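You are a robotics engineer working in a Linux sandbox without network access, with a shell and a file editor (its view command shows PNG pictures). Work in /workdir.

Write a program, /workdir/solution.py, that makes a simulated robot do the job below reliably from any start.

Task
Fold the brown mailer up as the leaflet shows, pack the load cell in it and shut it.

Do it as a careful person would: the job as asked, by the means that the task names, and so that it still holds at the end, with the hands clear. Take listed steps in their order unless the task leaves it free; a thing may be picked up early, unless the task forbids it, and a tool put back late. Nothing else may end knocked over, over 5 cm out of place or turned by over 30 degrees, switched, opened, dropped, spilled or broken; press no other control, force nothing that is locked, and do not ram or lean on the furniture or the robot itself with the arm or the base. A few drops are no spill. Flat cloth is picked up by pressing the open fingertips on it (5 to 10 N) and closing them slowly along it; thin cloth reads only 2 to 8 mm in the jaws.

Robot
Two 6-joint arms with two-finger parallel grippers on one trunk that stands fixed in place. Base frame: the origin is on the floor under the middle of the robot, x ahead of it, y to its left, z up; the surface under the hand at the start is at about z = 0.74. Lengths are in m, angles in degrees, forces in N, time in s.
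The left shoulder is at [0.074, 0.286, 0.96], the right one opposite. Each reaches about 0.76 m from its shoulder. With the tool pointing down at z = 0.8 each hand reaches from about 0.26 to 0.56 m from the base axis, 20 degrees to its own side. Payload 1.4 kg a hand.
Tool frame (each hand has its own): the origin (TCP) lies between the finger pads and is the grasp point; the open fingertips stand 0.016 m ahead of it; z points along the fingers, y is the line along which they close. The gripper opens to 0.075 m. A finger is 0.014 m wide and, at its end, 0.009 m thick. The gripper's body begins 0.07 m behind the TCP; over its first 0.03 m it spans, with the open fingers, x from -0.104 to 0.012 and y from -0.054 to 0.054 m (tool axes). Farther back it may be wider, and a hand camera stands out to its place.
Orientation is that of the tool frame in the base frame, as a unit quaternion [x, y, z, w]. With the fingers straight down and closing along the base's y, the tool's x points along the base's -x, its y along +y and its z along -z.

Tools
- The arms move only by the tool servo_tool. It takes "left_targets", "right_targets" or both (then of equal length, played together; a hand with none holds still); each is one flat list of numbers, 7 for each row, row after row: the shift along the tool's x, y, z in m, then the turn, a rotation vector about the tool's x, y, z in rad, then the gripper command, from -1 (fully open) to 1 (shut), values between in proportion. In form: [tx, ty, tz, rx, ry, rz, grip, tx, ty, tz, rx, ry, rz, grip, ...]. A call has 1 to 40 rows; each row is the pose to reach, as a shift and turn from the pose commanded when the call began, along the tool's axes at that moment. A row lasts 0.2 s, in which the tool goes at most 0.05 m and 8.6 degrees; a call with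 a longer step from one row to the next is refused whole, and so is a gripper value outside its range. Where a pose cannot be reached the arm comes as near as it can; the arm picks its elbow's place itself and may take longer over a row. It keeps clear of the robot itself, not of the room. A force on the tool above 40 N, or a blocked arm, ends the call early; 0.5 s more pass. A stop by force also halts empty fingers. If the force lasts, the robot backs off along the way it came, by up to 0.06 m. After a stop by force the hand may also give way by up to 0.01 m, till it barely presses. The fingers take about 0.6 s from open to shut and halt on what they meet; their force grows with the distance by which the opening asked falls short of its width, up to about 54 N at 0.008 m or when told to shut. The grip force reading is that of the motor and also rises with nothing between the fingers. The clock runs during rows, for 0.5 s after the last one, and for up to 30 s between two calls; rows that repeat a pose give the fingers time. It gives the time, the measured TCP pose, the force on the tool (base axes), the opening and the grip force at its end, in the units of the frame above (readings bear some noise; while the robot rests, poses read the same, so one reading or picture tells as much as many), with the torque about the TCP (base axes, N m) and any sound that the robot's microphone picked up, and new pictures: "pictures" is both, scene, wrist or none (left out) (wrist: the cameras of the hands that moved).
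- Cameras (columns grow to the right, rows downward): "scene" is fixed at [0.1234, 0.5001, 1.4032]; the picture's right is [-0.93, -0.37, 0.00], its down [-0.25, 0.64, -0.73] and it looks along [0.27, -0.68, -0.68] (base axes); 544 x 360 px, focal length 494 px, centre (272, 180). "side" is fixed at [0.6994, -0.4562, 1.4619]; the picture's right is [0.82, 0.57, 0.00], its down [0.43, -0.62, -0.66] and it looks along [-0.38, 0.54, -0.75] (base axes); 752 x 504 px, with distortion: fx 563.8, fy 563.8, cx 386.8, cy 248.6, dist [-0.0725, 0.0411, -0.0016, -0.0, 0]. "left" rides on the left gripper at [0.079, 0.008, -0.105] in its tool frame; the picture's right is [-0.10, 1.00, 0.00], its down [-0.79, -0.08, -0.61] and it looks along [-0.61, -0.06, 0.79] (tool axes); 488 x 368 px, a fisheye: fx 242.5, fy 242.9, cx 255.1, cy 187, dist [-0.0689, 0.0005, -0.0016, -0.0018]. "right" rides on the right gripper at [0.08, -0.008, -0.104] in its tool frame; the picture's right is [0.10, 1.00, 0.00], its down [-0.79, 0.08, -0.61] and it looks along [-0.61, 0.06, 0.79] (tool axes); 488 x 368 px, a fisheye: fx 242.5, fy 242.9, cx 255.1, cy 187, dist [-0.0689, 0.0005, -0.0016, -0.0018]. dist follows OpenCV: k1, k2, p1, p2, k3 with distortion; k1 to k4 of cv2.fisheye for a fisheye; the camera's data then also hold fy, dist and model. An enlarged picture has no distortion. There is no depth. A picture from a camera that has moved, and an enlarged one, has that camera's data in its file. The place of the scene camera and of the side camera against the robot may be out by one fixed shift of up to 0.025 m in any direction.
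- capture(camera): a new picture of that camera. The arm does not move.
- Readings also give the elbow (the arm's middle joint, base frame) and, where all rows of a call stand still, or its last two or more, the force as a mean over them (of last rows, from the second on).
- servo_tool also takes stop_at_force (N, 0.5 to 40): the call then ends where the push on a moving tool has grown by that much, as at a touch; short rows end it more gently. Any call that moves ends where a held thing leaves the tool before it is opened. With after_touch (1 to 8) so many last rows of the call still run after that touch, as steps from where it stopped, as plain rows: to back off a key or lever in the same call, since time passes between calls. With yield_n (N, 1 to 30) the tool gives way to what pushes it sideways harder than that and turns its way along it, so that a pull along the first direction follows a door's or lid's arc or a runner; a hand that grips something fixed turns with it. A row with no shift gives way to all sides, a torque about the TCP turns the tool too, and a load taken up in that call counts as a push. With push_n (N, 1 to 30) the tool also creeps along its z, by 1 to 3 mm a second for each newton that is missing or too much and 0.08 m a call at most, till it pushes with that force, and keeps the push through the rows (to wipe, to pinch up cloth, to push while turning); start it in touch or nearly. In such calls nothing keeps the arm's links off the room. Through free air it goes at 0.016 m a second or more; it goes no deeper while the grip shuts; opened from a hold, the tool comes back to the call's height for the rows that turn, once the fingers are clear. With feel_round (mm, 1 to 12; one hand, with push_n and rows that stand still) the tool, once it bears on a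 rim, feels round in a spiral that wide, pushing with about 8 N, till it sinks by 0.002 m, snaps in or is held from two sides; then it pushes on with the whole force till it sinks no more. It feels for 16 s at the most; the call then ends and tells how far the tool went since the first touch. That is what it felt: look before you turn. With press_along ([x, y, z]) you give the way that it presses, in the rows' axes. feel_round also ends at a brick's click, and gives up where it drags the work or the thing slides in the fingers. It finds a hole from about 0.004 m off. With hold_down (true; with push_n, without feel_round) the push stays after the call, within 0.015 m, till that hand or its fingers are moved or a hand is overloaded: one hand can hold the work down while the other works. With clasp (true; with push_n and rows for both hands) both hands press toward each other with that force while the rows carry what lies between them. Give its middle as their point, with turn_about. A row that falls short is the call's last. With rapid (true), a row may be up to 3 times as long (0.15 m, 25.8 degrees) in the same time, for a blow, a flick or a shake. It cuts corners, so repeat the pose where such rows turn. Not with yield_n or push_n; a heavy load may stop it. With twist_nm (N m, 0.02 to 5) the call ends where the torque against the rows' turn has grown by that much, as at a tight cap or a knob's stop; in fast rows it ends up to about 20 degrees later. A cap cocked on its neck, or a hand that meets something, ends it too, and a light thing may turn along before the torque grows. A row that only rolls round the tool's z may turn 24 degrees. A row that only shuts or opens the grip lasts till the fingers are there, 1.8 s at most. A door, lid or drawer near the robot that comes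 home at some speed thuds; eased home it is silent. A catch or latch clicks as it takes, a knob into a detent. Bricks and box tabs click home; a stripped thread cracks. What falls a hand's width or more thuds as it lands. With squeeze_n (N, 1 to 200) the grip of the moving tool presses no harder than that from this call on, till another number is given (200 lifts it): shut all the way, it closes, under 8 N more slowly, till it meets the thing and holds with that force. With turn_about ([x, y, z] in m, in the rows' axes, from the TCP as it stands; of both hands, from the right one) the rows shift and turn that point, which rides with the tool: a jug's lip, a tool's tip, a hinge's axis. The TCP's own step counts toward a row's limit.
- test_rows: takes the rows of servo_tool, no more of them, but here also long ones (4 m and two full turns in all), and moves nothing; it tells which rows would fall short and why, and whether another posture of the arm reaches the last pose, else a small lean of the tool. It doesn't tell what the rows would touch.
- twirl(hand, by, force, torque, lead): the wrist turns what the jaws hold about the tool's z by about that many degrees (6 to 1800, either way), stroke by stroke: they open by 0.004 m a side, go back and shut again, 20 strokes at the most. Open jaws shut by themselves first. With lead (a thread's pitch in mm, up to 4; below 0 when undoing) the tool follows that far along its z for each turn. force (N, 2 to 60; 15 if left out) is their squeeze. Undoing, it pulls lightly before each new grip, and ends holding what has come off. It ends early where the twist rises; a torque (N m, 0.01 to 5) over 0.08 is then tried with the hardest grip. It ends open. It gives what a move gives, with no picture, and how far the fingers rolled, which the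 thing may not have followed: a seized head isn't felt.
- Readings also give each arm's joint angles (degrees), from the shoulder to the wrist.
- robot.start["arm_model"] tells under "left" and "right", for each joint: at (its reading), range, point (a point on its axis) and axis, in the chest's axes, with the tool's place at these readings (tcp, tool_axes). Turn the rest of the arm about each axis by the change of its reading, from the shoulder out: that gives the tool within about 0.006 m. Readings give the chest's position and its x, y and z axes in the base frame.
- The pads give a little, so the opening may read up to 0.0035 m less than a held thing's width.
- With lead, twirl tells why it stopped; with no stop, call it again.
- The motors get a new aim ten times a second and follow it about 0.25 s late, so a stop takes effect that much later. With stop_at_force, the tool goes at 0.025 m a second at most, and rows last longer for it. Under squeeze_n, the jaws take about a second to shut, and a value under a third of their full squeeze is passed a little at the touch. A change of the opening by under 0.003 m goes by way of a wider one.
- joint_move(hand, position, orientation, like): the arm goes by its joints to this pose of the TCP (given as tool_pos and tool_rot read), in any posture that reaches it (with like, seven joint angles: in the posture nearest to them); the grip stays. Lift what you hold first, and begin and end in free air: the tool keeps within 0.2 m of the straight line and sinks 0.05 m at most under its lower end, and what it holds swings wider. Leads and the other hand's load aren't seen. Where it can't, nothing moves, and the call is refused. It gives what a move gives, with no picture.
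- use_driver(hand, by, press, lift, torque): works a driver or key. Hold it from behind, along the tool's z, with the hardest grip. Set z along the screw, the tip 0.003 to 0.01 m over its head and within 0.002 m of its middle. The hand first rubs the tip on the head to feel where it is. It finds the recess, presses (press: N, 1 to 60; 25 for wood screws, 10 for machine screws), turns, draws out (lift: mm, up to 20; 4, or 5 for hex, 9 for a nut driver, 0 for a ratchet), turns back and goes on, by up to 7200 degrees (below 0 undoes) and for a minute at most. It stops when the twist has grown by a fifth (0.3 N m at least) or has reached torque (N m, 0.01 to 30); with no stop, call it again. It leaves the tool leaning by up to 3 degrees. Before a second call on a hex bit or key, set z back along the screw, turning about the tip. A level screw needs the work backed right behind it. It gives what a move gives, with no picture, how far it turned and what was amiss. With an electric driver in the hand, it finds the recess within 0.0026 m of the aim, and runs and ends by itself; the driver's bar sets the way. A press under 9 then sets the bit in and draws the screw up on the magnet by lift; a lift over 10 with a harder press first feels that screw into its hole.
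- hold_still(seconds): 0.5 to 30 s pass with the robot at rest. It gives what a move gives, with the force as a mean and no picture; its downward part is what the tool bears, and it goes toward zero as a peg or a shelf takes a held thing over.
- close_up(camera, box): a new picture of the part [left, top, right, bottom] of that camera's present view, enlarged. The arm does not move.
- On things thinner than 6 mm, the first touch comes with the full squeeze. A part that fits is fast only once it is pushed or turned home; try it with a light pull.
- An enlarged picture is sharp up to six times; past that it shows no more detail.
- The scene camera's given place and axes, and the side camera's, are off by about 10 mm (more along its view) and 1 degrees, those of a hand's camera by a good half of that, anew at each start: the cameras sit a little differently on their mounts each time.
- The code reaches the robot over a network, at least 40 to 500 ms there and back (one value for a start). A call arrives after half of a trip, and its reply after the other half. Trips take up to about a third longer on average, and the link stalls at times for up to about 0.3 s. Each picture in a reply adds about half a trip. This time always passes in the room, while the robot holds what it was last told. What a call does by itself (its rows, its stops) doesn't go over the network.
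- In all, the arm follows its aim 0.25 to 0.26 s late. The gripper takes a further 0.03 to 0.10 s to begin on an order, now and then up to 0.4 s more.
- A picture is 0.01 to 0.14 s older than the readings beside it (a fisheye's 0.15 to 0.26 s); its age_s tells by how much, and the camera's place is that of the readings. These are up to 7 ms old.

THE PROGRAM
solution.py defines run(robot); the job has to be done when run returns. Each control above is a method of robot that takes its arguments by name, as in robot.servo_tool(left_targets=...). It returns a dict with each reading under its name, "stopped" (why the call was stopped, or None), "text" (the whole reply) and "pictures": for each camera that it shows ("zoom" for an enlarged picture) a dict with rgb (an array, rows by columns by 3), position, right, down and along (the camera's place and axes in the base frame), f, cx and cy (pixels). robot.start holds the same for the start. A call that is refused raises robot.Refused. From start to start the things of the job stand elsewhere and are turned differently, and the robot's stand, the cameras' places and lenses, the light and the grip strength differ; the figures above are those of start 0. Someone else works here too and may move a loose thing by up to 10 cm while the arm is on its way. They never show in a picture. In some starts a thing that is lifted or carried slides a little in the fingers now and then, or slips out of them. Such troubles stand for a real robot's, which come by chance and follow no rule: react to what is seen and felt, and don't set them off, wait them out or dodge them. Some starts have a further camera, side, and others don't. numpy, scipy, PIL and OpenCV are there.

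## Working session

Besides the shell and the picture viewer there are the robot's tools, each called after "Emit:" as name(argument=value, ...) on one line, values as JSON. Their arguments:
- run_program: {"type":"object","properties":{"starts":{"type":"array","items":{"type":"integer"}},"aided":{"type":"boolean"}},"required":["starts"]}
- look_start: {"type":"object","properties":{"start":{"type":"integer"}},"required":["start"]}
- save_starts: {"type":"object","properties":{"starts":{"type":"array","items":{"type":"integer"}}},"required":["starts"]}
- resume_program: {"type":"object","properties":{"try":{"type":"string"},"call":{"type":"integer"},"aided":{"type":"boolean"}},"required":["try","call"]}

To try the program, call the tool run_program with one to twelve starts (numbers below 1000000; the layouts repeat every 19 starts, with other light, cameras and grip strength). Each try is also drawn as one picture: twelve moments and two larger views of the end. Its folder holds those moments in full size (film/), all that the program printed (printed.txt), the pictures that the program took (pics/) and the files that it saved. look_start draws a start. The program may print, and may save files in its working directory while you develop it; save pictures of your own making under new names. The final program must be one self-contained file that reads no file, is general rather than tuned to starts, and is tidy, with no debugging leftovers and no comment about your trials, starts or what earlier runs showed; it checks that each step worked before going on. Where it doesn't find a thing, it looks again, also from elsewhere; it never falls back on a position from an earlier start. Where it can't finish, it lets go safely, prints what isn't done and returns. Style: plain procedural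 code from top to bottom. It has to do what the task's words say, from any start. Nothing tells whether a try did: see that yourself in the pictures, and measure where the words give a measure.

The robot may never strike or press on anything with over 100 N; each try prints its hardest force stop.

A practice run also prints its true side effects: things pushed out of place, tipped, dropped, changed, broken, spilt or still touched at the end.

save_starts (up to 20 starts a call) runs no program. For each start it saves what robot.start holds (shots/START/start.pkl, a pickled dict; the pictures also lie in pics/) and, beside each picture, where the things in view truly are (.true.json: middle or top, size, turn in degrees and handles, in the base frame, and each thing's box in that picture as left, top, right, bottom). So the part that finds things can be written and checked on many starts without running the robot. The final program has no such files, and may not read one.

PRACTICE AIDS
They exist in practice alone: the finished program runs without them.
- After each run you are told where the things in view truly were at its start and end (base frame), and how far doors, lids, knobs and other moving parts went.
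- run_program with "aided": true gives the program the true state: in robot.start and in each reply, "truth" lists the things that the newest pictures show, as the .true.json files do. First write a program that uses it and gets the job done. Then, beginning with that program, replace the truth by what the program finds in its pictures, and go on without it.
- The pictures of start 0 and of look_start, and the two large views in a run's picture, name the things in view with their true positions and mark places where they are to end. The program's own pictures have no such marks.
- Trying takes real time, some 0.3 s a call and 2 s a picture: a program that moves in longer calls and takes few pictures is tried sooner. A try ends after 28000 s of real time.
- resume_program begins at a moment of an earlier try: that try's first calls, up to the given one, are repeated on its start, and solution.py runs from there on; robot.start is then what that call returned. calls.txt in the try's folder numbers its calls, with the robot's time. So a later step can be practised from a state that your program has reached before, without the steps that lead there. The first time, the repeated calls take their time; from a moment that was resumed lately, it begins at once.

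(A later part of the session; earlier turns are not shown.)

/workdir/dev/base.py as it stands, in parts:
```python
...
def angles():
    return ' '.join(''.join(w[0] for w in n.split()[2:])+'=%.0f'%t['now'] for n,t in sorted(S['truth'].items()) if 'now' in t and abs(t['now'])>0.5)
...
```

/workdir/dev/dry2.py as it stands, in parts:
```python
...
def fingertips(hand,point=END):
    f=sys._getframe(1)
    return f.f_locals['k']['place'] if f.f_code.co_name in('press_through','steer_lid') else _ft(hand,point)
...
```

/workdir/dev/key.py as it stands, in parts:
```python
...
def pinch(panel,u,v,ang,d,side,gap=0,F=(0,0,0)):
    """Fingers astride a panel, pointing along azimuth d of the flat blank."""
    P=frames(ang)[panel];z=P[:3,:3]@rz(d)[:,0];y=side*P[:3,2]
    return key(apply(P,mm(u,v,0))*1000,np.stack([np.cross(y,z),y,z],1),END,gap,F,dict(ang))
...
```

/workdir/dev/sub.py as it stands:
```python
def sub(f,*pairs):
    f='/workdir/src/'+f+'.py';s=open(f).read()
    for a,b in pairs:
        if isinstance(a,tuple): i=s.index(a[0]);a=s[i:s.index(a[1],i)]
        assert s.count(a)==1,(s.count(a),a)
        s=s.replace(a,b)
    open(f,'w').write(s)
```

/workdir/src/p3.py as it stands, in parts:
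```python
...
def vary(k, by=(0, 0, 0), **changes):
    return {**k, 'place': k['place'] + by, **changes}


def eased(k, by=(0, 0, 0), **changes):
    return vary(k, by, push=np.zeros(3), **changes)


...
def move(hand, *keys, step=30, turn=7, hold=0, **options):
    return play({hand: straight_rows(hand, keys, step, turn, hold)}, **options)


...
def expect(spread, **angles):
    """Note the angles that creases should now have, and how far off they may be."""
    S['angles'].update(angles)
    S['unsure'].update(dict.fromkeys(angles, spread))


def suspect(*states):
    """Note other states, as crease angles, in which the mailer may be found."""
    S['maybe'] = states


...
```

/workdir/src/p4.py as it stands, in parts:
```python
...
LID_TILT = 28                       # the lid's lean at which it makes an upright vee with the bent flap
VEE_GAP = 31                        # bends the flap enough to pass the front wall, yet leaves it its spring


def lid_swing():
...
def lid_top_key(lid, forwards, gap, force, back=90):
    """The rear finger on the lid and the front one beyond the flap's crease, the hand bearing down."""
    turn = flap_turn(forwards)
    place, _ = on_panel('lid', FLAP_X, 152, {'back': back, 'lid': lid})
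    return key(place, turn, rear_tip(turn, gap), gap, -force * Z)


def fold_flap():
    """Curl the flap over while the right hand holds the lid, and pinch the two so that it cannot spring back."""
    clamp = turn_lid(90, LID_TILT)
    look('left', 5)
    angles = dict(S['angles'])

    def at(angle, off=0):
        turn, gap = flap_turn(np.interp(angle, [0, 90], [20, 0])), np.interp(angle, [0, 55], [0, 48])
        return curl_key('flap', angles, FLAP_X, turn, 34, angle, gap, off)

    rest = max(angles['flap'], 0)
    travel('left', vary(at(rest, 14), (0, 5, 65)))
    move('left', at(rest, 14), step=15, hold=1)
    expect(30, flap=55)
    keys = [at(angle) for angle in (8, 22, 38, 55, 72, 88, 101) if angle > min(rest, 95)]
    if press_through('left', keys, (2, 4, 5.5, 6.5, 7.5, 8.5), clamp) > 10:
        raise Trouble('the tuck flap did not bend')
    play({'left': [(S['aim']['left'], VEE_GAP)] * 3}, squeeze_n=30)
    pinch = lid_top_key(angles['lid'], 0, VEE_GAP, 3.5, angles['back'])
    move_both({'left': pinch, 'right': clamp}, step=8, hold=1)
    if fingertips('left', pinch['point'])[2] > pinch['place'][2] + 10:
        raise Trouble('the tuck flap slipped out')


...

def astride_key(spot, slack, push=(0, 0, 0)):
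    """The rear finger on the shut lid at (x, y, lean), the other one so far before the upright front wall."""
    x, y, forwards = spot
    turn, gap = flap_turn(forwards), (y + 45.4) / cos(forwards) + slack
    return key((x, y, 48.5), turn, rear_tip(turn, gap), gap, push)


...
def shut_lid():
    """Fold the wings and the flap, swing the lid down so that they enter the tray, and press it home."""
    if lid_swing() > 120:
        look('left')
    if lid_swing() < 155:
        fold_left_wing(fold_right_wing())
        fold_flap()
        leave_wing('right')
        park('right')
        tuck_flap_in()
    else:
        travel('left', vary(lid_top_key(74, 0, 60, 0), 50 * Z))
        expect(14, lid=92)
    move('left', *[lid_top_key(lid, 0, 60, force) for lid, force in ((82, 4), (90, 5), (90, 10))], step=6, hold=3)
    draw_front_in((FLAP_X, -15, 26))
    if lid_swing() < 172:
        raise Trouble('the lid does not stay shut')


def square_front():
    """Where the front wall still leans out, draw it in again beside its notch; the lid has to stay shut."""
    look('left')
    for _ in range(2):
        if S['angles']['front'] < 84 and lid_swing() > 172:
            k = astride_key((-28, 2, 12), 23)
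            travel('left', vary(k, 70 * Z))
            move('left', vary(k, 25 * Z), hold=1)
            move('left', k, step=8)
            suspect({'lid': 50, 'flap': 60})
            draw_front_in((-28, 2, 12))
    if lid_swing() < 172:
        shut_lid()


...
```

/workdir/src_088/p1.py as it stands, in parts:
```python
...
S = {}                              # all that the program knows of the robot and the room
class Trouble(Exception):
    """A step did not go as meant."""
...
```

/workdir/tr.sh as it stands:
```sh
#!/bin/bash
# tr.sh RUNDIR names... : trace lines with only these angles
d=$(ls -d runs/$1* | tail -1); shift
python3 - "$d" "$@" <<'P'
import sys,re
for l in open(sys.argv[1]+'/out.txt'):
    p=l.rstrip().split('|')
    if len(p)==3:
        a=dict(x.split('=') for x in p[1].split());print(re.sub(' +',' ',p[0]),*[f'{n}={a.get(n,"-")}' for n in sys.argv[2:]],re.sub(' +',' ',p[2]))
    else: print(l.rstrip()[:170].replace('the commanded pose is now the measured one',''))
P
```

```bash
cd /workdir; cat src/p2.py | sed -n 1,200p; python3 - <<'E'
import cv2,numpy as np
a=[cv2.imread(f) for f in ('runs/089_start33/look557.jpg','runs/089_start34/look486.jpg')]
cv2.imwrite('/tmp/s.jpg',np.hstack([cv2.resize(x[60:300,100:400],None,fx=2,fy=2,interpolation=cv2.INTER_CUBIC) for x in a]))
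E
```

```text
# ---------------------------------------------------------------- pictures

MAT_HUE = np.array([-0.17, 0, -0.13])       # log of the mat's colour over its green, after white balance
GRID_STEP = 4
GRID = np.mgrid[100:900:GRID_STEP, -500:600:GRID_STEP].transpose(1, 2, 0).astype(float)


def stated_camera(picture):
    left, _, right = np.linalg.svd(np.stack([picture['right'], picture['down'], picture['along']], 1))
    return pose(np.array(picture['position']) * 1000, left @ right)


def project(lens, points):
    """The fisheye's pixels for points given in its own frame."""
    off = np.hypot(points[..., 0], points[..., 1]) + 1e-9
    angle = np.minimum(np.arctan2(off, points[..., 2]), 1.4)
    scale = angle * np.polyval([*lens['dist'][::-1], 1], angle ** 2) / off
    return points[..., :2] * scale[..., None] * [lens['f'], lens['fy']] + [lens['cx'] - 0.5, lens['cy'] - 0.5]


def sample(image, pixels):
    flat = pixels.reshape(-1, pixels.shape[-2], 2).astype(np.float32)
    return cv2.remap(image, flat[..., 0], flat[..., 1], cv2.INTER_LINEAR).reshape(
        *pixels.shape[:-1], *image.shape[2:])


def white_balance(picture):
    """Gains that give the mat, the greenest large thing in view, its standard hue."""
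    pixels = cv2.GaussianBlur(picture['rgb'].astype(np.float32), (0, 0), 2).reshape(-1, 3)
    pixels = pixels[pixels[:, 1] > 0.6 * np.percentile(pixels[:, 1], 75)]
    hue = np.log((pixels + 1) / (pixels[:, 1:2] + 1))
    mat = hue[:, 0] < np.percentile(hue[:, 0], 12)
    for _ in range(3):
        mat = norm(hue - np.median(hue[mat], 0), axis=1) < 0.07
    return np.exp(MAT_HUE - np.median(hue[mat], 0)).astype(np.float32)


def hidden_by_hands(hand, picture):
    """The pixels of this hand's picture that its own fingers and the other hand cover."""
    camera = inv(tool_pose(hand) @ S['mounts'][hand])
    mask = np.zeros(picture['rgb'].shape[:2], np.uint8)
    for owner, count in ((hand, 13), (OTHER[hand], None)):
        for corners in apply(camera, hand_corners(tool_pose(owner), opening(owner)))[:count]:
            if corners[:, 2].min() > 5:
                points = (corners[:, None] + corners).reshape(-1, 3)
                cv2.fillConvexPoly(mask, cv2.convexHull(np.int32(project(picture, points))), 1)
    return mask > 0


def make_view(hand, picture):
    """A picture with its camera's pose and with maps of what its pixels show."""
    rgb = cv2.GaussianBlur(picture['rgb'] * S['gains'][hand], (0, 0), 0.7)
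    red, green, blue = cv2.GaussianBlur(rgb, (0, 0), 0.8).transpose(2, 0, 1) + 2
    u, w = np.log(red / green), np.log(blue / green)
    mat = (u < -0.07) & (w > -0.4) & (w < 0.05) & (green > 35)
    level = np.median(green[mat]) if mat.sum() > 2000 else 120
    card = (u - 0.35 * w > 0.17) & (u < 0.42) & (w > -0.65) & (green > 0.25 * level)
    dark = (green < 0.5 * level) & ~card & (u > -0.13) | (green < 0.25 * level)
    dark |= hidden_by_hands(hand, picture) & ~card & (u > -0.13)
    mat &= ~dark
    shade = np.log(cv2.GaussianBlur(rgb.mean(2), (0, 0), 1.2) + 5)
    evidence = np.select([card, mat, dark], [1, -1, 0], -0.5).astype(np.float32)
    return {
        'hand': hand, 'joints': inverse(hand, reading(hand))[0], 'grey': rgb.mean(2),
        'shade': np.float32(np.log(rgb.mean(2) + 10)),
        'lens': {name: picture[name] for name in ('f', 'fy', 'cx', 'cy', 'dist')},
        'card': np.float32(card), 'mat': np.float32(mat), 'open': np.float32(~dark),
        'tape': np.float32((w < -0.55) & (u > -0.1) & (u < 0.3) & (green > 0.7 * level)),
        'metal': np.float32((abs(u - 0.02) < 0.09) & (w > -0.14) & (green > 0.7 * level)),
        'backdrop': rgb[..., 1] - 0.82 * rgb[..., 0], 'level': level,
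        'evidence': evidence, 'small': cv2.resize(evidence, None, fx=0.5, fy=0.5, interpolation=cv2.INTER_AREA),
        'slope': np.dstack(np.gradient(shade)[::-1]).astype(np.float32)}


def camera_pose(view):
    hand = view['hand']
    return forward(hand, view['joints'] + S['offsets'][hand]) @ S['mounts'][hand]


def from_above(views, layer, height=0, grid=GRID):
    """A layer of these views, as a map on a level plane; and how many of the views see each place."""
    points = np.dstack([grid, np.full(grid.shape[:2], TABLE + height)])
    total, seen = np.zeros((2, *grid.shape[:2]), np.float32)
    for view in views:
        pixels = project(view['lens'], apply(inv(camera_pose(view)), points))
        total += sample(view[layer] * view['open'], pixels)
        seen += sample(view['open'], pixels)
    return total / np.maximum(seen, 1), seen


def find_blank(view):
    """The rough pose of the flat blank, wherever it lies on the mat, and the share of it that shows as card."""
    evidence, _ = from_above([view], 'evidence')
    area = S['area']
    on_mat = ((GRID > [area['near'], area['tape']]) & (GRID < [area['far'], area['left']])).all(2)
    outlines = [outline for _, _, _, outline in PANELS.values()]
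    best = (-np.inf, None)
    for yaw in range(0, 360, 6):
        shape = np.zeros((121, 121), np.float32)
        for outline in outlines:
            corners = (outline @ rz(yaw)[:2, :2].T)[:, ::-1] / GRID_STEP + 60
            cv2.fillPoly(shape, [np.int32(corners * 8)], 1, shift=3)
        fringe = cv2.dilate(shape, np.ones((7, 7))) - shape
        score = cv2.filter2D(evidence, -1, (shape - 0.3 * fringe) / shape.sum(), borderType=cv2.BORDER_CONSTANT)
        spot = np.unravel_index((score * on_mat).argmax(), score.shape)
        if score[spot] > best[0]:
            best = (score[spot], on_table(*GRID[spot], yaw))
    return best[1], best[0]


def find_work_area(views):
    """The bounds of the free mat: near and left edges, the leaflet's foot, and the tape on the right."""
    (mat, seen), (tape, _), (card, _) = (from_above(views, layer) for layer in ('mat', 'tape', 'card'))
    xs, ys = GRID[:, 0, 0], GRID[0, :, 1]
    beside_mat = cv2.blur(mat, (13, 1)) > 0.4
    stripe = cv2.blur((tape * beside_mat).sum(0, keepdims=True), (5, 1))[0]
    if stripe.max() < 6:
        return None
    tape_y = ys[stripe.argmax()]
    free = (mat > 0.5) & (ys > tape_y)
    free = cv2.morphologyEx(np.uint8(free), cv2.MORPH_OPEN, np.ones((3, 3))) > 0
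    columns, rows = free[:, free.sum(0) > 10].T, free[free.sum(1) > 10]
    near = np.percentile([xs[column][0] for column in columns], 25)
    left = np.percentile([ys[row][-1] for row in rows], 75)
    inside = (seen > 0.9) & (ys > tape_y + 20) & (ys < left - 20)
    leaflet = (inside * (1 - mat - card)).sum(1) > 0.4 * inside.sum(1)
    return {'tape': tape_y, 'near': near, 'left': left, 'far': min(xs[leaflet & (xs > near + 300)], default=xs[-1])}


def round_edges(view, grid, height):
    """For each place of a 1 mm grid, how much of a circle as wide as the cell this view shows around it."""
    shade, _ = from_above([{**view, 'open': np.ones_like(view['open'])}], 'shade', height, grid)
    along_x, along_y = np.gradient(cv2.GaussianBlur(shade, (0, 0), 0.8))
    edges = (along_x + 1j * along_y) ** 2 / (along_x ** 2 + along_y ** 2 + 0.02 ** 2)
    x, y = np.mgrid[-40:41, -40:41]
    circle = np.exp(-0.5 * (np.hypot(x, y) - CELL_RADIUS) ** 2)
    circle = circle / circle.sum() * np.exp(2j * np.arctan2(y, x))
    return sum(cv2.filter2D(np.float32(part(edges)), -1, np.float32(part(circle))) for part in (np.real, np.imag))


def find_disc(views, grid, height):
    """The place on the grid that looks most like the cell's bright round top, and how much it does."""
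    step = grid[1, 0, 0] - grid[0, 0, 0]
    metal, _ = from_above(views, 'metal', height, grid)
    half = int(40 / step)
    radius = np.hypot(*np.mgrid[-half:half + 1, -half:half + 1]) * step
    disc, ring = radius < CELL_RADIUS, (radius >= CELL_RADIUS) & (radius < 38)
    score = cv2.filter2D(metal, -1, np.float32(disc / disc.sum() - ring / ring.sum()))
    if step < 2:
        score = 0.4 * score + round_edges(views[0], grid, height)
    grid, score = grid[half:-half, half:-half], score[half:-half, half:-half]
    spot = np.unravel_index(score.argmax(), score.shape)
    return grid[spot], score[spot]


# ---------------------------------------------------------------- fitting the model to a picture

def overlap(view, frames):
    """How much card, less how much mat, the picture shows within the model's silhouette."""
    places, _, owners = COARSE_RIM
    pixels = project(view['lens'], place_points(frames, places, owners))
    shape = np.zeros(view['small'].shape, np.uint8)
    for outline in np.split(np.int32(pixels * 4), np.flatnonzero(np.diff(owners)) + 1):
        cv2.fillPoly(shape, [outline], 1, shift=3)
    return 4 * float((view['small'] * shape).sum())


def edge_support(view, frames):
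    """The length of the model's visible edges that the picture bears out, less the rest."""
    places, steps, owners = COARSE_RIM
    points = place_points(frames, places, owners)
    visible = first_hit(frames, points, [0]) > 1 - 4 / norm(points, axis=1)
    pixels = project(view['lens'], points)
    along = project(view['lens'], place_points(frames, places + steps, owners)) - pixels
    across = unit(along[:, ::-1] * [1, -1])
    beside = pixels[:, None] + np.array([-1.5, 0, 1.5])[:, None] * across[:, None]
    contrast = abs((sample(view['slope'], beside) * across[:, None]).sum(2)).max(1)
    weight = visible * sample(view['open'], beside).min(1) * norm(along, axis=1)
    return float(weight @ (np.minimum(contrast / 0.04, 1) - 0.4))


def rough_fit(view, frame, angles, spreads, slack):
    """Search over the mailer's place on the table and the angles named in spreads; gives the best score, too."""
    camera, names = inv(camera_pose(view)), list(spreads)
    start = np.r_[planar(frame), [angles.get(name, 0) for name in names]]
    spread = np.r_[slack, slack, slack / 3, list(spreads.values())]

    def score(v, edges):
        frames = placed_panels(camera @ on_table(*v[:3]), {**angles, **dict(zip(names, v[3:]))})
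        total = overlap(view, frames) - 40 * (((v - start) / spread) ** 2).sum()
        return total + 6 * edge_support(view, frames) if edges else total

    def best_of(v, changes, edges):
        return max((v + change for change in changes), key=lambda trial: score(trial, edges))

    axes = np.eye(len(start))
    bends = dict(zip(names, axes[3:]))
    shears = [(bends[PANELS[name][0]] - bends[name], spreads[name]) for name in names if PANELS[name][0] in names]
    shifts = product(*[np.linspace(-1, 1, 7) * 2.5 * slack] * 2, np.linspace(-1, 1, 5) * 0.7 * slack)
    v = best_of(start, [np.array(shift) @ axes[:3] for shift in shifts], False)
```

View /tmp/s.jpg

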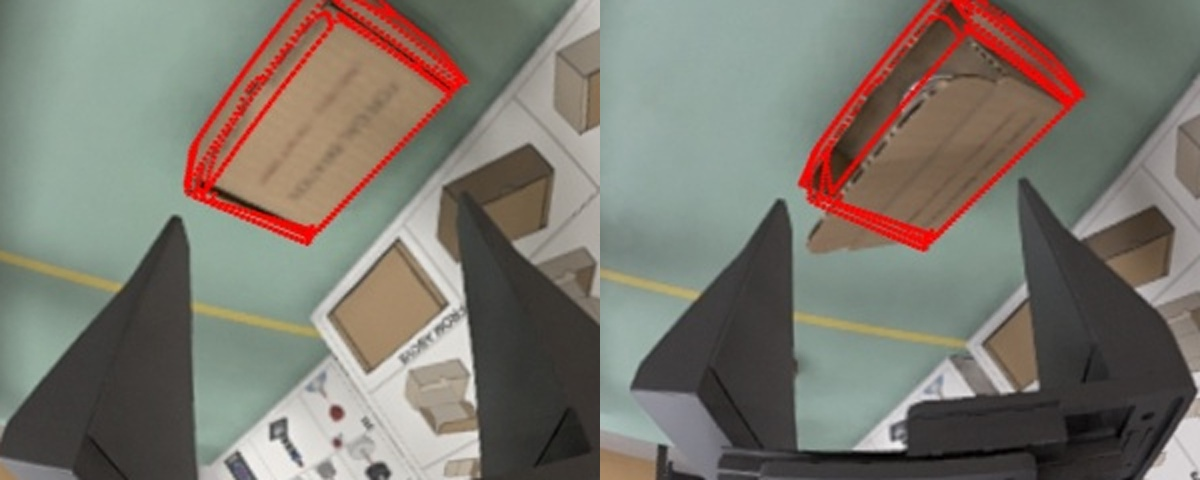

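```bash
cd /workdir; cp -r src src_089; cat dev/sub.py; python3 - <<'E'
exec(open('dev/sub.py').read())
sub('p4',
("VEE_GAP = 31 ","VEE_GAP = 30 "),
("    rest = max(angles['flap'], 0)\n","    rest = max(angles['flap'], -15)\n"),
(("    if fingertips('left', pinch['point'])[2] > pinch['place'][2] + 10:","def astride_key"),
'''    short = height_over(pinch)
    if short > 10:
        raise Trouble('the tuck flap slipped out')
    if short > 2:
        move('left', vary(pinch, gap=VEE_GAP - np.clip(1.2 * short, 3.2, 7)), hold=1)


def tuck_flap_in():
    """Swing the lid down, the hand turning with it, till the flap is behind the front wall; then let the flap go."""
    expect(8, front=82, back=90)
    for gap in S['gap']['left'] - np.array([0, 4.5]):
        keys = [lid_top_key(lid, lid - LID_TILT, gap, 3.5) for lid in (38, 48, 58, 69)]
        move('left', *keys, step=6, turn=3, hold=1)
        if height_over(keys[-1]) < 7:
            break
        move('left', *keys[2::-1], step=6, turn=3, hold=1)
    else:
        move('left', vary(keys[0], gap=60), eased(keys[0], 30 * Z, gap=60), step=8, squeeze_n=200)
        expect(20, lid=35, flap=60)
        raise Trouble('the tuck flap catches on the front wall')
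    expect(14, lid=92, flap=86)
    suspect(*SPRUNG_LIDS)
    for force in (4.5, 6, 8):
        if height_over(keys[-1]) > 3:
            move('left', vary(keys[-1], push=-force * Z), hold=1)
    move('left', lid_top_key(71, 26, 36, 4), lid_top_key(72, 14, 46, 4), lid_top_key(74, 0, 60, 4),
         step=8, turn=4, hold=1, squeeze_n=200)


'''),
("def fold_flap():",'''def height_over(k):
    return fingertips('left', k['point'])[2] - k['place'][2]


def fold_flap():'''),
("            suspect({'lid': 50, 'flap': 60})\n","            suspect(*SPRUNG_LIDS)\n"),
("        expect(14, lid=92)\n    move('left', *[lid_top","        expect(14, lid=92)\n        suspect(*SPRUNG_LIDS)\n    move('left', *[lid_top"),
("yet leaves it its spring\n","yet leaves it its spring\nSPRUNG_LIDS = ({'lid': 52, 'flap': 55}, {'lid': 55, 'flap': 0})\n"),
)
E
sed -n '/^def fold_flap/,/^def astride_key/p' src/p4.py | head -40; for s in 30 32 38; do echo "#### $s"; ./tr.sh 089_start$s outerL topL innerL outerR topR innerR backearL backearR| grep -v "head pan" | sed -n '/roll the side/,/== 10/p' | head -34 | cut -c1-200; done
```

```text
def sub(f,*pairs):
    f='/workdir/src/'+f+'.py';s=open(f).read()
    for a,b in pairs:
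        if isinstance(a,tuple): i=s.index(a[0]);a=s[i:s.index(a[1],i)]
        assert s.count(a)==1,(s.count(a),a)
        s=s.replace(a,b)
    open(f,'w').write(s)
def fold_flap():
    """Curl the flap over while the right hand holds the lid, and pinch the two so that it cannot spring back."""
    clamp = turn_lid(90, LID_TILT)
    look('left', 5)
    angles = dict(S['angles'])

    def at(angle, off=0):
        turn, gap = flap_turn(np.interp(angle, [0, 90], [20, 0])), np.interp(angle, [0, 55], [0, 48])
        return curl_key('flap', angles, FLAP_X, turn, 34, angle, gap, off)

    rest = max(angles['flap'], -15)
    travel('left', vary(at(rest, 14), (0, 5, 65)))
    move('left', at(rest, 14), step=15, hold=1)
    expect(30, flap=55)
    keys = [at(angle) for angle in (8, 22, 38, 55, 72, 88, 101) if angle > min(rest, 95)]
    if press_through('left', keys, (2, 4, 5.5, 6.5, 7.5, 8.5), clamp) > 10:
        raise Trouble('the tuck flap did not bend')
    play({'left': [(S['aim']['left'], VEE_GAP)] * 3}, squeeze_n=30)
    pinch = lid_top_key(angles['lid'], 0, VEE_GAP, 3.5, angles['back'])
    move_both({'left': pinch, 'right': clamp}, step=8, hold=1)
    short = height_over(pinch)
    if short > 10:
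        raise Trouble('the tuck flap slipped out')
    if short > 2:
        move('left', vary(pinch, gap=VEE_GAP - np.clip(1.2 * short, 3.2, 7)), hold=1)


def tuck_flap_in():
    """Swing the lid down, the hand turning with it, till the flap is behind the front wall; then let the flap go."""
    expect(8, front=82, back=90)
    for gap in S['gap']['left'] - np.array([0, 4.5]):
        keys = [lid_top_key(lid, lid - LID_TILT, gap, 3.5) for lid in (38, 48, 58, 69)]
        move('left', *keys, step=6, turn=3, hold=1)
        if height_over(keys[-1]) < 7:
            break
        move('left', *keys[2::-1], step=6, turn=3, hold=1)
    else:
        move('left', vary(keys[0], gap=60), eased(keys[0], 30 * Z, gap=60), step=8, squeeze_n=200)
        expect(20, lid=35, flap=60)
        raise Trouble('the tuck flap catches on the front wall')
#### 30
== 9 roll the side walls over call 219 t 475.8
  221 look r [427  67 -89] [16.2 -5.5 -1.6] front=89/89 back=71/69 q 0.86
  231 look l [428  70 -88] [15.7 -4.4 -1.3] front=90/89 back=70/69 q 0.84
 234 tuck_side:1613 l[-203 -3 14] g0.0  outerL=- topL=- innerL=- outerR=40 topR=8 innerR=- backearL=- backearR=83  [412 74 742] -87.0 0
 236 tuck_side:1613 r[ 42 -42 49] g2.2  outerL=- topL=- innerL=- outerR=39 topR=8 innerR=- backearL=- backearR=83  [413 76 758] -86.0 12
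 238 tuck_side:1613 l[-160 -3 13] g0.0  outerL=- topL=- innerL=- outerR=39 topR=8 innerR=- backearL=84 backearR=83  [413 76 758] -87.0 12
 240 tuck_side:1613 r[ 35 -44 39] g2.2 l[-160 -11 18] g0.0  outerL=18 topL=8 innerL=7 outerR=36 topR=8 innerR=- backearL=84 backearR=83  [413 75 742] -87.0 0
 242 tuck_side:1613 l[-94 -5 79] g0.0  outerL=75 topL=8 innerL=6 outerR=35 topR=8 innerR=- backearL=84 backearR=83  [414 75 742] -87.0 0
 244 tuck_side:1613 l[-61 4 21] g49.6  outerL=90 topL=95 innerL=28 outerR=35 topR=8 innerR=- backearL=89 backearR=83  [415 74 742] -87.0 0
 246 tuck_side:1616 l[-59 0 14] g37.7  outerL=88 topL=94 innerL=51 outerR=35 topR=8 innerR=- backearL=89 backearR=83  [415 74 741] -87.0 0
  ! 247 ['tuck_side'] stopped stopped in row 4 (left hand): the held thing left the tool; 
 251 tuck_side:1617 l[-68 0 14] g12.8  outerL=89 topL=72 innerL=102 outerR=35 topR=8 innerR=- backearL=89 backearR=83  [415 73 741] -87.0 0
  257 look r [432  70 -89] [16.1 -4.9 -2.3] front=64/63 back=71/68 outerL=88/89 topL=82/72 innerL=102/104 q 0.83
  ! 265 ['seat_tab'] heard click
  274 look l [430  70 -88] [15.9 -3.9 -1.3] front=62/-99 back=89/-99 outerL=90/89 topL=80/80 innerL=100/99 q 0.91
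  277 look l [430  71 -88] [16.  -3.  -1.1] front=62/62 back=89/87 q 0.89
  285 look r [438  68 -89] [16.5 -5.1 -1. ] front=87/88 back=88/87 q 0.94
 288 tuck_side:1613 r[157 -7 40] g0.0  outerL=90 topL=80 innerL=99 outerR=35 topR=8 innerR=- backearL=89 backearR=83  [422 73 741] -88.0 0
 290 tuck_side:1613 r[93 -8 81] g0.0  outerL=90 topL=80 innerL=99 outerR=76 topR=10 innerR=2 backearL=89 backearR=87  [422 73 741] -88.0 0
 292 tuck_side:1613 r[65 3 20] g49.7  outerL=90 topL=80 innerL=99 outerR=88 topR=98 innerR=30 backearL=89 backearR=89  [422 73 741] -88.0 0
 294 tuck_side:1616 r[58 -5 14] g37.9  outerL=90 topL=80 innerL=99 outerR=88 topR=98 innerR=45 backearL=89 backearR=89  [422 73 741] -88.0 0
  ! 295 ['tuck_side'] stopped stopped in row 4 (right hand): the held thing left the tool; 
 299 tuck_side:1617 r[70 -1 16] g12.6  outerL=90 topL=80 innerL=99 outerR=90 topR=71 innerR=105 backearL=89 backearR=89  [422 74 741] -87.0 0
   (forced miss)
  304 look r [438  69 -89] [16.3 -5.4 -1.6] front=86/88 back=87/87 outerR=51/-99 topR=48/-99 innerR=63/61 q 0.95 0.86 0.95 0.92 0.80 0.76
  306 look r [439  68 -89] [16.8 -5.6 -1.6] front=84/88 back=87/87 q 0.95 0.86 0.95 0.93 0.82 0.75
 309 gather_side:1602 r[ 74 -19 41] g72.2  outerL=90 topL=80 innerL=99 outerR=50 topR=55 innerR=61 backearL=89 backearR=83  [422 74 741] -87.0 0
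 311 gather_side:1603 r[ 54 -16 39] g72.3  outerL=90 topL=80 innerL=99 outerR=71 topR=55 innerR=61 backearL=89 backearR=86  [422 74 741] -87.0 0
 313 tuck_side:1616 r[54 -8 26] g41.7  outerL=90 topL=80 innerL=99 outerR=77 topR=-8 innerR=127 backearL=89 backearR=108  [430 80 745] -85.0 4
 315 tuck_side:1617 r[53 -9 25] g41.5  outerL=90 topL=80 innerL=99 outerR=83 topR=-5 innerR=125 backearL=89 backearR=92  [428 79 745] -86.0 3
>> 316 Trying to roll the side walls over: the right inner wall did not come down.
  327 look l [447  87 -92] [15.8 -3.1 -1.7] front=85/83 back=91/92 outerR=47/-99 topR=49/-99 innerR=64/72 q 0.83 0.80 0.83 0.82 0.72 0.84
  335 look r [429  63 -90] [17. -5. -1.] front=84/88 back=92/92 q 0.91 0.70 0.90 0.93 0.79 0.72
 338 gather_side:1602 r[ 77 -18 42] g72.0  outerL=90 topL=80 innerL=99 outerR=50 topR=21 innerR=72 backearL=89 backearR=87  [413 68 741] -89.0 0
#### 32
== 9 roll the side walls over call 218 t 495.9
  220 look r [425 185 -89] [ 0.4 10.5  1. ] front=88/88 back=63/65 q 0.93
  230 look l [425 182 -89] [-1.7  7.4  1.3] front=88/89 back=66/65 q 0.91
 233 tuck_side:1613 l[-202 -5 17] g0.1  outerL=- topL=- innerL=- outerR=41 topR=3 innerR=- backearL=- backearR=85  [427 175 742] -90.0 0
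 235 tuck_side:1613 r[ 35 -42 49] g2.4  outerL=- topL=- innerL=- outerR=41 topR=3 innerR=- backearL=- backearR=85  [428 177 757] -89.0 12
 237 tuck_side:1613 l[-159 -6 14] g0.1  outerL=- topL=- innerL=- outerR=41 topR=3 innerR=- backearL=84 backearR=85  [428 177 757] -89.0 12
 239 tuck_side:1613 r[ 29 -45 38] g2.4 l[-160 -12 19] g0.1  outerL=17 topL=8 innerL=7 outerR=41 topR=3 innerR=- backearL=84 backearR=85  [428 174 742] -90.0 0
 241 tuck_side:1613 l[-94 -8 82] g0.1  outerL=71 topL=16 innerL=6 outerR=40 topR=3 innerR=- backearL=84 backearR=85  [429 174 741] -90.0 0
 243 tuck_side:1613 l[-62 5 24] g50.2  outerL=89 topL=97 innerL=22 outerR=40 topR=3 innerR=- backearL=89 backearR=85  [429 174 741] -90.0 0
 245 tuck_side:1616 l[-57 -3 13] g38.2  outerL=88 topL=96 innerL=46 outerR=40 topR=3 innerR=- backearL=88 backearR=85  [429 174 742] -90.0 0
  ! 246 ['tuck_side'] stopped stopped in row 5 (left hand): the held thing left the tool; 
 250 tuck_side:1617 l[-70 -1 15] g12.7  outerL=90 topL=70 innerL=108 outerR=40 topR=3 innerR=- backearL=89 backearR=85  [430 175 742] -90.0 0
   (forced miss)
  255 look l [428 182 -89] [-2.2  6.5  1.2] front=86/88 back=66/66 outerL=87/90 topL=86/70 innerL=104/107 q 0.89 0.92 0.86 0.86 0.81 0.75
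  257 look l [428 182 -89] [-2.   6.9  1.2] front=88/88 back=67/66 q 0.60 0.75 0.91 0.88 0.76 0.70
  267 look r [429 185 -89] [-1.2 10.   1.2] front=89/89 back=66/66 q 0.96 0.82 0.96 0.86 0.86 0.90
  269 look r [429 184 -89] [-1.   9.   1.2] front=89/89 back=67/66 q 0.96 0.82 0.97 0.87 0.88 0.89
  279 look l [430 182 -89] [-1.   7.4  1.4] front=88/89 back=68/66 q 0.92 0.77 0.92 0.88 0.70 0.71
 282 gather_side:1602 l[-75 -19 38] g72.1  outerL=47 topL=56 innerL=62 outerR=40 topR=3 innerR=- backearL=84 backearR=85  [431 175 741] -90.0 0
 284 gather_side:1603 l[-54 -16 40] g72.2  outerL=72 topL=55 innerL=62 outerR=40 topR=3 innerR=- backearL=84 backearR=85  [431 175 741] -90.0 0
 286 tuck_side:1616 l[-57 -3 25] g41.9  outerL=76 topL=-7 innerL=127 outerR=40 topR=3 innerR=- backearL=83 backearR=85  [436 172 742] -92.0 1
 288 tuck_side:1617 l[-55 0 25] g42.6  outerL=79 topL=-2 innerL=123 outerR=40 topR=3 innerR=- backearL=84 backearR=85  [439 170 743] -91.0 2
  298 look r [450 186 -90] [ 1.5 10.8  0.7] front=74/90 back=69/66 outerL=85/81 topL=79/2 innerL=99/124 q 0.48 0.34 0.47 0.41 0.67
>> 304 Trying to roll the side walls over: the left inner wall did not come down.
  315 look r [438 180 -95] [-1.5 10.3  0.8] front=59/60 back=80/79 outerL=39/-99 topL=42/-99 innerL=55/73 q 0.84 0.76 0.98 0.97 0.83 0.88
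  322 look l [437 181 -95] [-1.7  8.4  1.4] front=85/89 back=79/77 topL=42/14 innerL=55/73 q 0.93 0.76 0.93 0.94 0.75 0.70
 325 gather_side:1602 l[-76 -18 39] g71.9  outerL=63 topL=30 innerL=82 outerR=38 topR=3 innerR=- backearL=84 backearR=85  [439 173 741] -96.0 0
 327 gather_side:1603 l[-53 -15 40] g72.0  outerL=71 topL=22 innerL=74 outerR=38 topR=3 innerR=- backearL=84 backearR=85  [439 173 741] -96.0 0
 329 tuck_side:1616 l[-52 -3 25] g44.3  outerL=82 topL=-8 innerL=124 outerR=38 topR=3 innerR=- backearL=137 backearR=85  [446 168 742] -98.0 0
 331 tuck_side:1617 l[-52 -1 23] g42.4  outerL=86 topL=-8 innerL=124 outerR=38 topR=3 innerR=- backearL=154 backearR=85  [447 168 741] -98.0 0
  337 look r [452 183 -95] [0.3 7.7 0.6] front=62/62 back=82/81 outerL=93/87 topL=83/-8 innerL=103/124 backearL=88/157 q 0.88
>> 343 Trying to roll the side walls over: the left inner wall did not come down.
  354 look r [ 445  185 -100] [-0.4  9.4  0.6] front=58/59 back=81/79 outerL=38/-99 topL=41/-99 innerL=54/74 q 0.85 0.78 0.98 0.95 0.83 0.92
  362 look l [422 179 -89] [-1.3  8.1  0.2] front=87/89 back=79/76 innerL=54/74 q 0.96 0.78 0.93 0.95 0.79 0.73
#### 38
== 9 roll the side walls over call 231 t 565.1
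  233 look r [433  43 -88] [-4.9  0.4  1.1] front=98/88 back=67/68 q 0.82
  243 look l [439  42 -88] [-3.1 -4.5 -1. ] front=92/88 back=69/69 q 0.92
 246 tuck_side:1613 l[-205 0 16] g0.0  outerL=- topL=- innerL=- outerR=42 topR=5 innerR=- backearL=- backearR=86  [441 45 741] -87.0 0
 248 tuck_side:1613 r[ 38 -48 52] g2.5  outerL=- topL=- innerL=- outerR=42 topR=5 innerR=- backearL=- backearR=86  [439 45 760] -87.0 12
 250 tuck_side:1613 l[-160 -3 15] g0.0  outerL=- topL=- innerL=- outerR=42 topR=5 innerR=- backearL=84 backearR=86  [439 45 760] -87.0 13
 252 tuck_side:1613 r[ 29 -50 38] g2.5 l[-161 -9 21] g0.0  outerL=19 topL=8 innerL=6 outerR=38 topR=5 innerR=- backearL=84 backearR=86  [439 45 743] -87.0 1
 254 tuck_side:1613 l[-95 -6 80] g0.0  outerL=74 topL=7 innerL=6 outerR=38 topR=5 innerR=- backearL=84 backearR=86  [439 45 742] -87.0 1
 256 tuck_side:1613 l[-61 4 24] g49.9  outerL=90 topL=95 innerL=26 outerR=38 topR=5 innerR=- backearL=90 backearR=86  [439 45 742] -87.0 1
 258 tuck_side:1616 l[-57 -3 15] g38.3  outerL=90 topL=95 innerL=48 outerR=38 topR=5 innerR=- backearL=89 backearR=86  [438 44 742] -88.0 0
 260 tuck_side:1617 l[-68 -2 15] g13.4  outerL=89 topL=72 innerL=101 outerR=38 topR=5 innerR=- backearL=89 backearR=86  [439 43 742] -88.0 0
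   (forced miss)
  265 look l [436  41 -89] [-3.  -2.  -0.5] front=89/89 back=70/68 outerL=53/51 topL=48/54 innerL=60/55 q 0.89 0.82 0.89 0.89 0.81 0.68
  267 look l [436  41 -88] [-2.9 -1.8 -0.4] front=90/89 back=70/68 q 0.89 0.84 0.90 0.88 0.81 0.70
 270 gather_side:1602 l[-71 -19 41] g71.7  outerL=51 topL=54 innerL=55 outerR=38 topR=5 innerR=- backearL=84 backearR=86  [439 43 742] -88.0 0
 272 gather_side:1603 l[-52 -17 39] g71.7  outerL=71 topL=54 innerL=55 outerR=38 topR=5 innerR=- backearL=84 backearR=86  [439 43 742] -88.0 0
 274 tuck_side:1616 l[-54 -7 25] g42.5  outerL=74 topL=-6 innerL=124 outerR=38 topR=4 innerR=- backearL=95 backearR=86  [446 37 745] -90.0 4
 276 tuck_side:1617 l[-51 -4 30] g43.1  outerL=76 topL=- innerL=121 outerR=38 topR=4 innerR=- backearL=99 backearR=86  [449 35 747] -89.0 5
>> 286 Trying to roll the side walls over: the mailer cannot be made out.
  294 look r [457  26 -80] [-3.4  0.4  0.3] front=54/52 back=69/69 outerL=57/-99 topL=57/-99 innerL=10/69 q 0.77 0.71 0.77 0.86 0.79 0.81
  302 look l [424  39 -89] [-2.9 -3.3 -0.7] front=90/88 back=70/69 topL=55/10 innerL=14/69 q 0.89 0.72 0.89 0.91 0.71 0.70
 305 tuck_side:1613 l[-105 2 83] g0.0  outerL=49 topL=10 innerL=69 outerR=37 topR=4 innerR=- backearL=84 backearR=86  [427 42 742] -88.0 0
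 307 tuck_side:1613 l[-92 -5 84] g0.0  outerL=49 topL=10 innerL=69 outerR=37 topR=4 innerR=- backearL=84 backearR=86  [427 42 742] -88.0 0
 309 tuck_side:1613 l[-71 17 26] g49.3  outerL=- topL=51 innerL=127 outerR=37 topR=4 innerR=- backearL=82 backearR=86  [438 31 742] -91.0 0
 311 tuck_side:1616 l[-59 1 17] g37.9  outerL=4 topL=52 innerL=123 outerR=37 topR=4 innerR=- backearL=82 backearR=86  [435 34 742] -90.0 0
 313 tuck_side:1617 l[-65 3 19] g13.1  outerL=10 topL=51 innerL=121 outerR=37 topR=4 innerR=- backearL=82 backearR=86  [435 34 742] -90.0 0
  319 look r [430  38 -90] [-5.3  1.4 -0.1] front=55/53 back=74/76 outerL=89/13 topL=83/51 innerL=102/121 q 0.87
>> 325 Trying to roll the side walls over: the left inner wall did not come down.
  336 look r [425  35 -96] [-2.4  0.  -0.6] front=51/52 back=79/78 outerL=12/-99 topL=3/-99 innerL=2/-99 q 0.76 0.78 0.91 0.89 0.92 0.93
  345 look l [425  36 -94] [-2.2 -1.8 -0.5] front=90/89 back=76/75 innerL=-2/74 q 0.79 0.75 0.74 0.68 0.71 0.80 0.87 0.74 0.85 0.83 0.81 0.87
 348 tuck_side:1613 l[-155 -10 38] g0.0  outerL=17 topL=21 innerL=74 outerR=37 topR=4 innerR=- backearL=84 backearR=86  [428 38 742] -94.0 0
 350 tuck_side:1613 l[-91 -7 84] g0.0  outerL=17 topL=21 innerL=74 outerR=37 topR=4 innerR=- backearL=84 backearR=86  [428 38 742] -94.0 0
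 352 tuck_side:1613 l[-46 3 34] g49.0  outerL=- topL=20 innerL=128 outerR=37 topR=4 innerR=- backearL=104 backearR=86  [428 38 742] -94.0 0
 354 tuck_side:1616 l[-56 7 23] g38.2  outerL=- topL=31 innerL=108 outerR=37 topR=4 innerR=- backearL=84 backearR=86  [425 40 741] -94.0 0
```

```bash
cd /workdir; for d in runs/08[4-9]_start*; do n=$(grep -c "heard click" $d/out.txt); r=$(grep -cE "^== 1[01] (pack|shut)" $d/out.txt); e=$(grep -E '^(FAILED|CRASH|DONE)' $d/out.txt | head -1 | cut -c1-9); f=$(grep -c "^== " $d/out.txt); echo -n "${d#runs/}:c$n/$e/$f  "; done; echo; grep -h "heard" runs/08[4-9]_start*/out.txt | sed 's/.*\[/[/' | sort | uniq -c; grep -n "side_is_locked\|unheard\|open_side" src/p*.py | cut -c1-150
```

```text
084_start13:c0//4  084_start14:c0//4  084_start15:c0//4  084_start17:c0//4  084_start18:c0//4  084_start2:c0//4  084_start4:c0//4  084_start6:c0//4  084_start8:c0//4  084_start9:c0//4  085_start16:c0/FAILED 12/1  086_start11:c2/CRASH    /13  086_start13:c2/CRASH    /13  086_start15:c1/CRASH    /13  086_start16:c2/CRASH    /13  086_start17:c2/CRASH    /13  086_start18:c2/CRASH    /13  086_start2:c2/CRASH    /13  086_start4:c2/CRASH    /13  086_start8:c2/CRASH    /13  086_start9:c0/FAILED 4/5  087_start0:c2/DONE t 11/14  087_start1:c2/DONE t 10/14  087_start10:c2/FAILED 12/13  087_start12:c2/DONE t 85/14  087_start13:c2/DONE t 10/14  087_start14:c0/FAILED 4/5  087_start17:c0/FAILED 5/6  087_start3:c2/FAILED 12/13  087_start5:c2/FAILED 12/13  087_start6:c2/DONE t 93/14  087_start7:c2/DONE t 12/14  087_start9:c2/CRASH    /13  088_start14:c0/CRASH    /4  088_start17:c1/FAILED 10/11  088_start20:c0/FAILED 10/11  088_start21:c2/DONE t 96/14  088_start22:c2/CRASH    /13  088_start23:c2/DONE t 88/14  088_start24:c2/DONE t 10/14  088_start26:c2/DONE t 12/14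  088_start27:c1/DONE t 97/14  088_start28:c1/FAILED 10/11  088_start29:c2/DONE t 91/14  088_start31:c2/DONE t 10/14  089_start30:c1/FAILED 9/10  089_start32:c1/DONE t 13/13  089_start33:c2/DONE t 13/13  089_start34:c2/CRASH    /13  089_start35:c2/DONE t 85/13  089_start36:c2/DONE t 91/13  089_start37:c2/DONE t 10/13  089_start38:c0/FAILED 9/10  089_start39:c2/DONE t 10/13  089_start41:c2/DONE t 90/13  089_start44:c2/DONE t 11/13  089_start47:c2/DONE t 10/13  
      1 ['grip_lid'] heard click
     72 ['seat_tab'] heard click
      1 ['set_aim'] heard click
src/p3.py:349:    sides = [side_state(hand, bends) for hand in S['unheard'] for bends in SIDE_STATES]
src/p4.py:331:        if not S['holds'] and not any(map(side_is_locked, HANDS)):
src/p4.py:350:        if side_is_locked(hand) and S['angles']['front'] < 80:
src/p4.py:629:def side_is_locked(hand):
src/p4.py:633:def open_side():
src/p4.py:634:    return next((hand for hand in HANDS if not side_is_locked(hand)), None)
src/p4.py:640:    S['unheard'].discard(hand)
src/p4.py:651:            S['unheard'].add(hand)
src/p4.py:658:        hand = open_side()
src/p4.py:660:            hold_front(OTHER[hand], -83 if side_is_locked(OTHER[hand]) else -80)
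src/p4.py:662:            if hand == open_side():
src/p4.py:664:        if not open_side():
src/p4.py:669:        if not open_side():
src/p4.py:670:            S['unheard'].clear()
src/p4.py:672:    raise Trouble(f'the {open_side()} inner wall does not lock')
src/p4.py:955:    S.update(robot=robot, reply=robot.start, clicked=False, unheard=set(), holds={}, adrift=set())
```

```bash
cd /workdir; for r in 086_start15 088_start27; do echo "### $r"; ./tr.sh $r outerL topL innerL outerR topR innerR back| grep -v "head pan" | sed -n '/roll the left/,/shut the lid/p' | grep -E "look|==|heard|seat|>>" | cut -c1-190 | head -32; done; python3 - <<'E'
import pickle
for r in ('086_start15','088_start27','088_start29','089_start35'):
    L=pickle.load(open(f'/workdir/runs/{r}/log.pkl','rb'));T={}
    for e in L:
        for t in e[2].get('truth') or []:
            if 'now' in t and ('wall' in t['name']): T[t['name'][13:]]=t['now']
    print(r,T)
E
```

```text
### 086_start15
== 9 roll the left side wall over call 207 t 529.9
  209 look r [436 182 -88] [-11.   12.3   2.9] front=95/89 back=61/65 q 0.90
  219 look l [441 181 -88] [-9.   9.2  1.8] front=90/89 back=65/65 q 0.95
  237 look r [442 182 -88] [-6.9 10.9  0.5] front=58/57 back=66/66 outerL=88/89 topL=85/72 innerL=99/104 q 0.92
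  ! 246 ['seat_tab'] heard click
  255 look l [438 177 -88] [-9.9  9.3  1.3] front=59/56 back=84/-99 outerL=89/-99 topL=82/79 innerL=97/100 q 0.88
== 10 roll the right side wall over call 255 t 631.1
  258 look l [439 178 -88] [-8.8  9.5  1.4] front=58/56 back=85/85 q 0.91
  266 look r [450 179 -88] [-9.5 11.7  1.7] front=88/88 back=86/85 q 0.98
  282 look l [449 179 -88] [-7.6 10.   1.8] front=87/88 back=84/85 outerR=87/89 topR=82/70 innerR=98/105 q 0.93
  301 look r [446 181 -87] [-11.1  12.8   1.8] front=82/79 back=86/-99 outerR=99/90 topR=87/78 innerR=101/101 q 0.86
== 11 pack the load cell call 301 t 741.1
  304 look r [448 180 -87] [-9.4 11.8  1.7] front=80/79 back=86/88 q 0.92
  318 look r [452 179 -88] [-6.7 10.7  1.9] front=79/79 back=88/88 q 0.96
== 12 shut the lid call 320 t 799.0
### 088_start27
== 9 roll the left side wall over call 208 t 472.2
  210 look r [429 125 -89] [-7.6  1.2  0.5] front=88/89 back=65/65 q 0.96
  220 look l [433 125 -88] [-7.5 -1.4 -0.1] front=89/89 back=67/65 q 0.93
  238 look r [436 124 -89] [-6.2 -1.1 -0.6] front=57/56 back=66/66 outerL=89/89 topL=85/72 innerL=100/104 q 0.94
  ! 248 ['seat_tab'] heard click
  257 look l [432 122 -88] [-7.1 -1.9  0.9] front=57/-99 back=86/-99 outerL=90/89 topL=82/79 innerL=98/100 q 0.96
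== 10 roll the right side wall over call 257 t 565.3
  260 look l [432 122 -88] [-6.7 -1.5  0.8] front=57/56 back=86/85 q 0.95
  268 look r [440 124 -89] [-8.4  1.1  0.4] front=86/88 back=87/85 q 0.99
  287 look l [440 123 -88] [-8.2 -1.   0.6] front=78/78 back=86/85 outerR=91/89 topR=82/71 innerR=97/103 q 0.92
  305 look r [438 126 -88] [-7.3  0.6  0. ] front=77/-99 back=88/-99 outerR=95/90 topR=89/78 innerR=102/102 q 0.92
== 11 pack the load cell call 305 t 667.4
  308 look r [438 126 -88] [-7.4  0.8  0.1] front=78/78 back=88/87 q 0.94
  322 look r [439 124 -88] [-5.7 -0.6 -0.1] front=78/78 back=86/87 q 0.94
== 12 shut the lid call 324 t 718.1
086_start15 {'left outer wall': 89.5, 'left wall top': 79.3, 'left inner wall': 99.7, 'back wall': 91.3, 'front wall': 78.1, 'right outer wall': 89.5, 'right wall top': 77.9, 'right inner wall': 101.1}
088_start27 {'left outer wall': 89.5, 'left wall top': 79.2, 'left inner wall': 99.8, 'back wall': 91.6, 'right outer wall': 89.5, 'front wall': 78.4, 'right wall top': 77.9, 'right inner wall': 101.1}
088_start29 {'left wall top': 79.3, 'left outer wall': 89.5, 'left inner wall': 99.7, 'front wall': 88.9, 'back wall': 91.5, 'right outer wall': 89.5, 'right wall top': 79.2, 'right inner wall': 99.8}
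089_start35 {'left outer wall': 89.5, 'left wall top': 80.3, 'left inner wall': 98.7, 'back wall': 91.5, 'front wall': 88.9, 'right outer wall': 89.5, 'right wall top': 80.8, 'right inner wall': 98.3}
```

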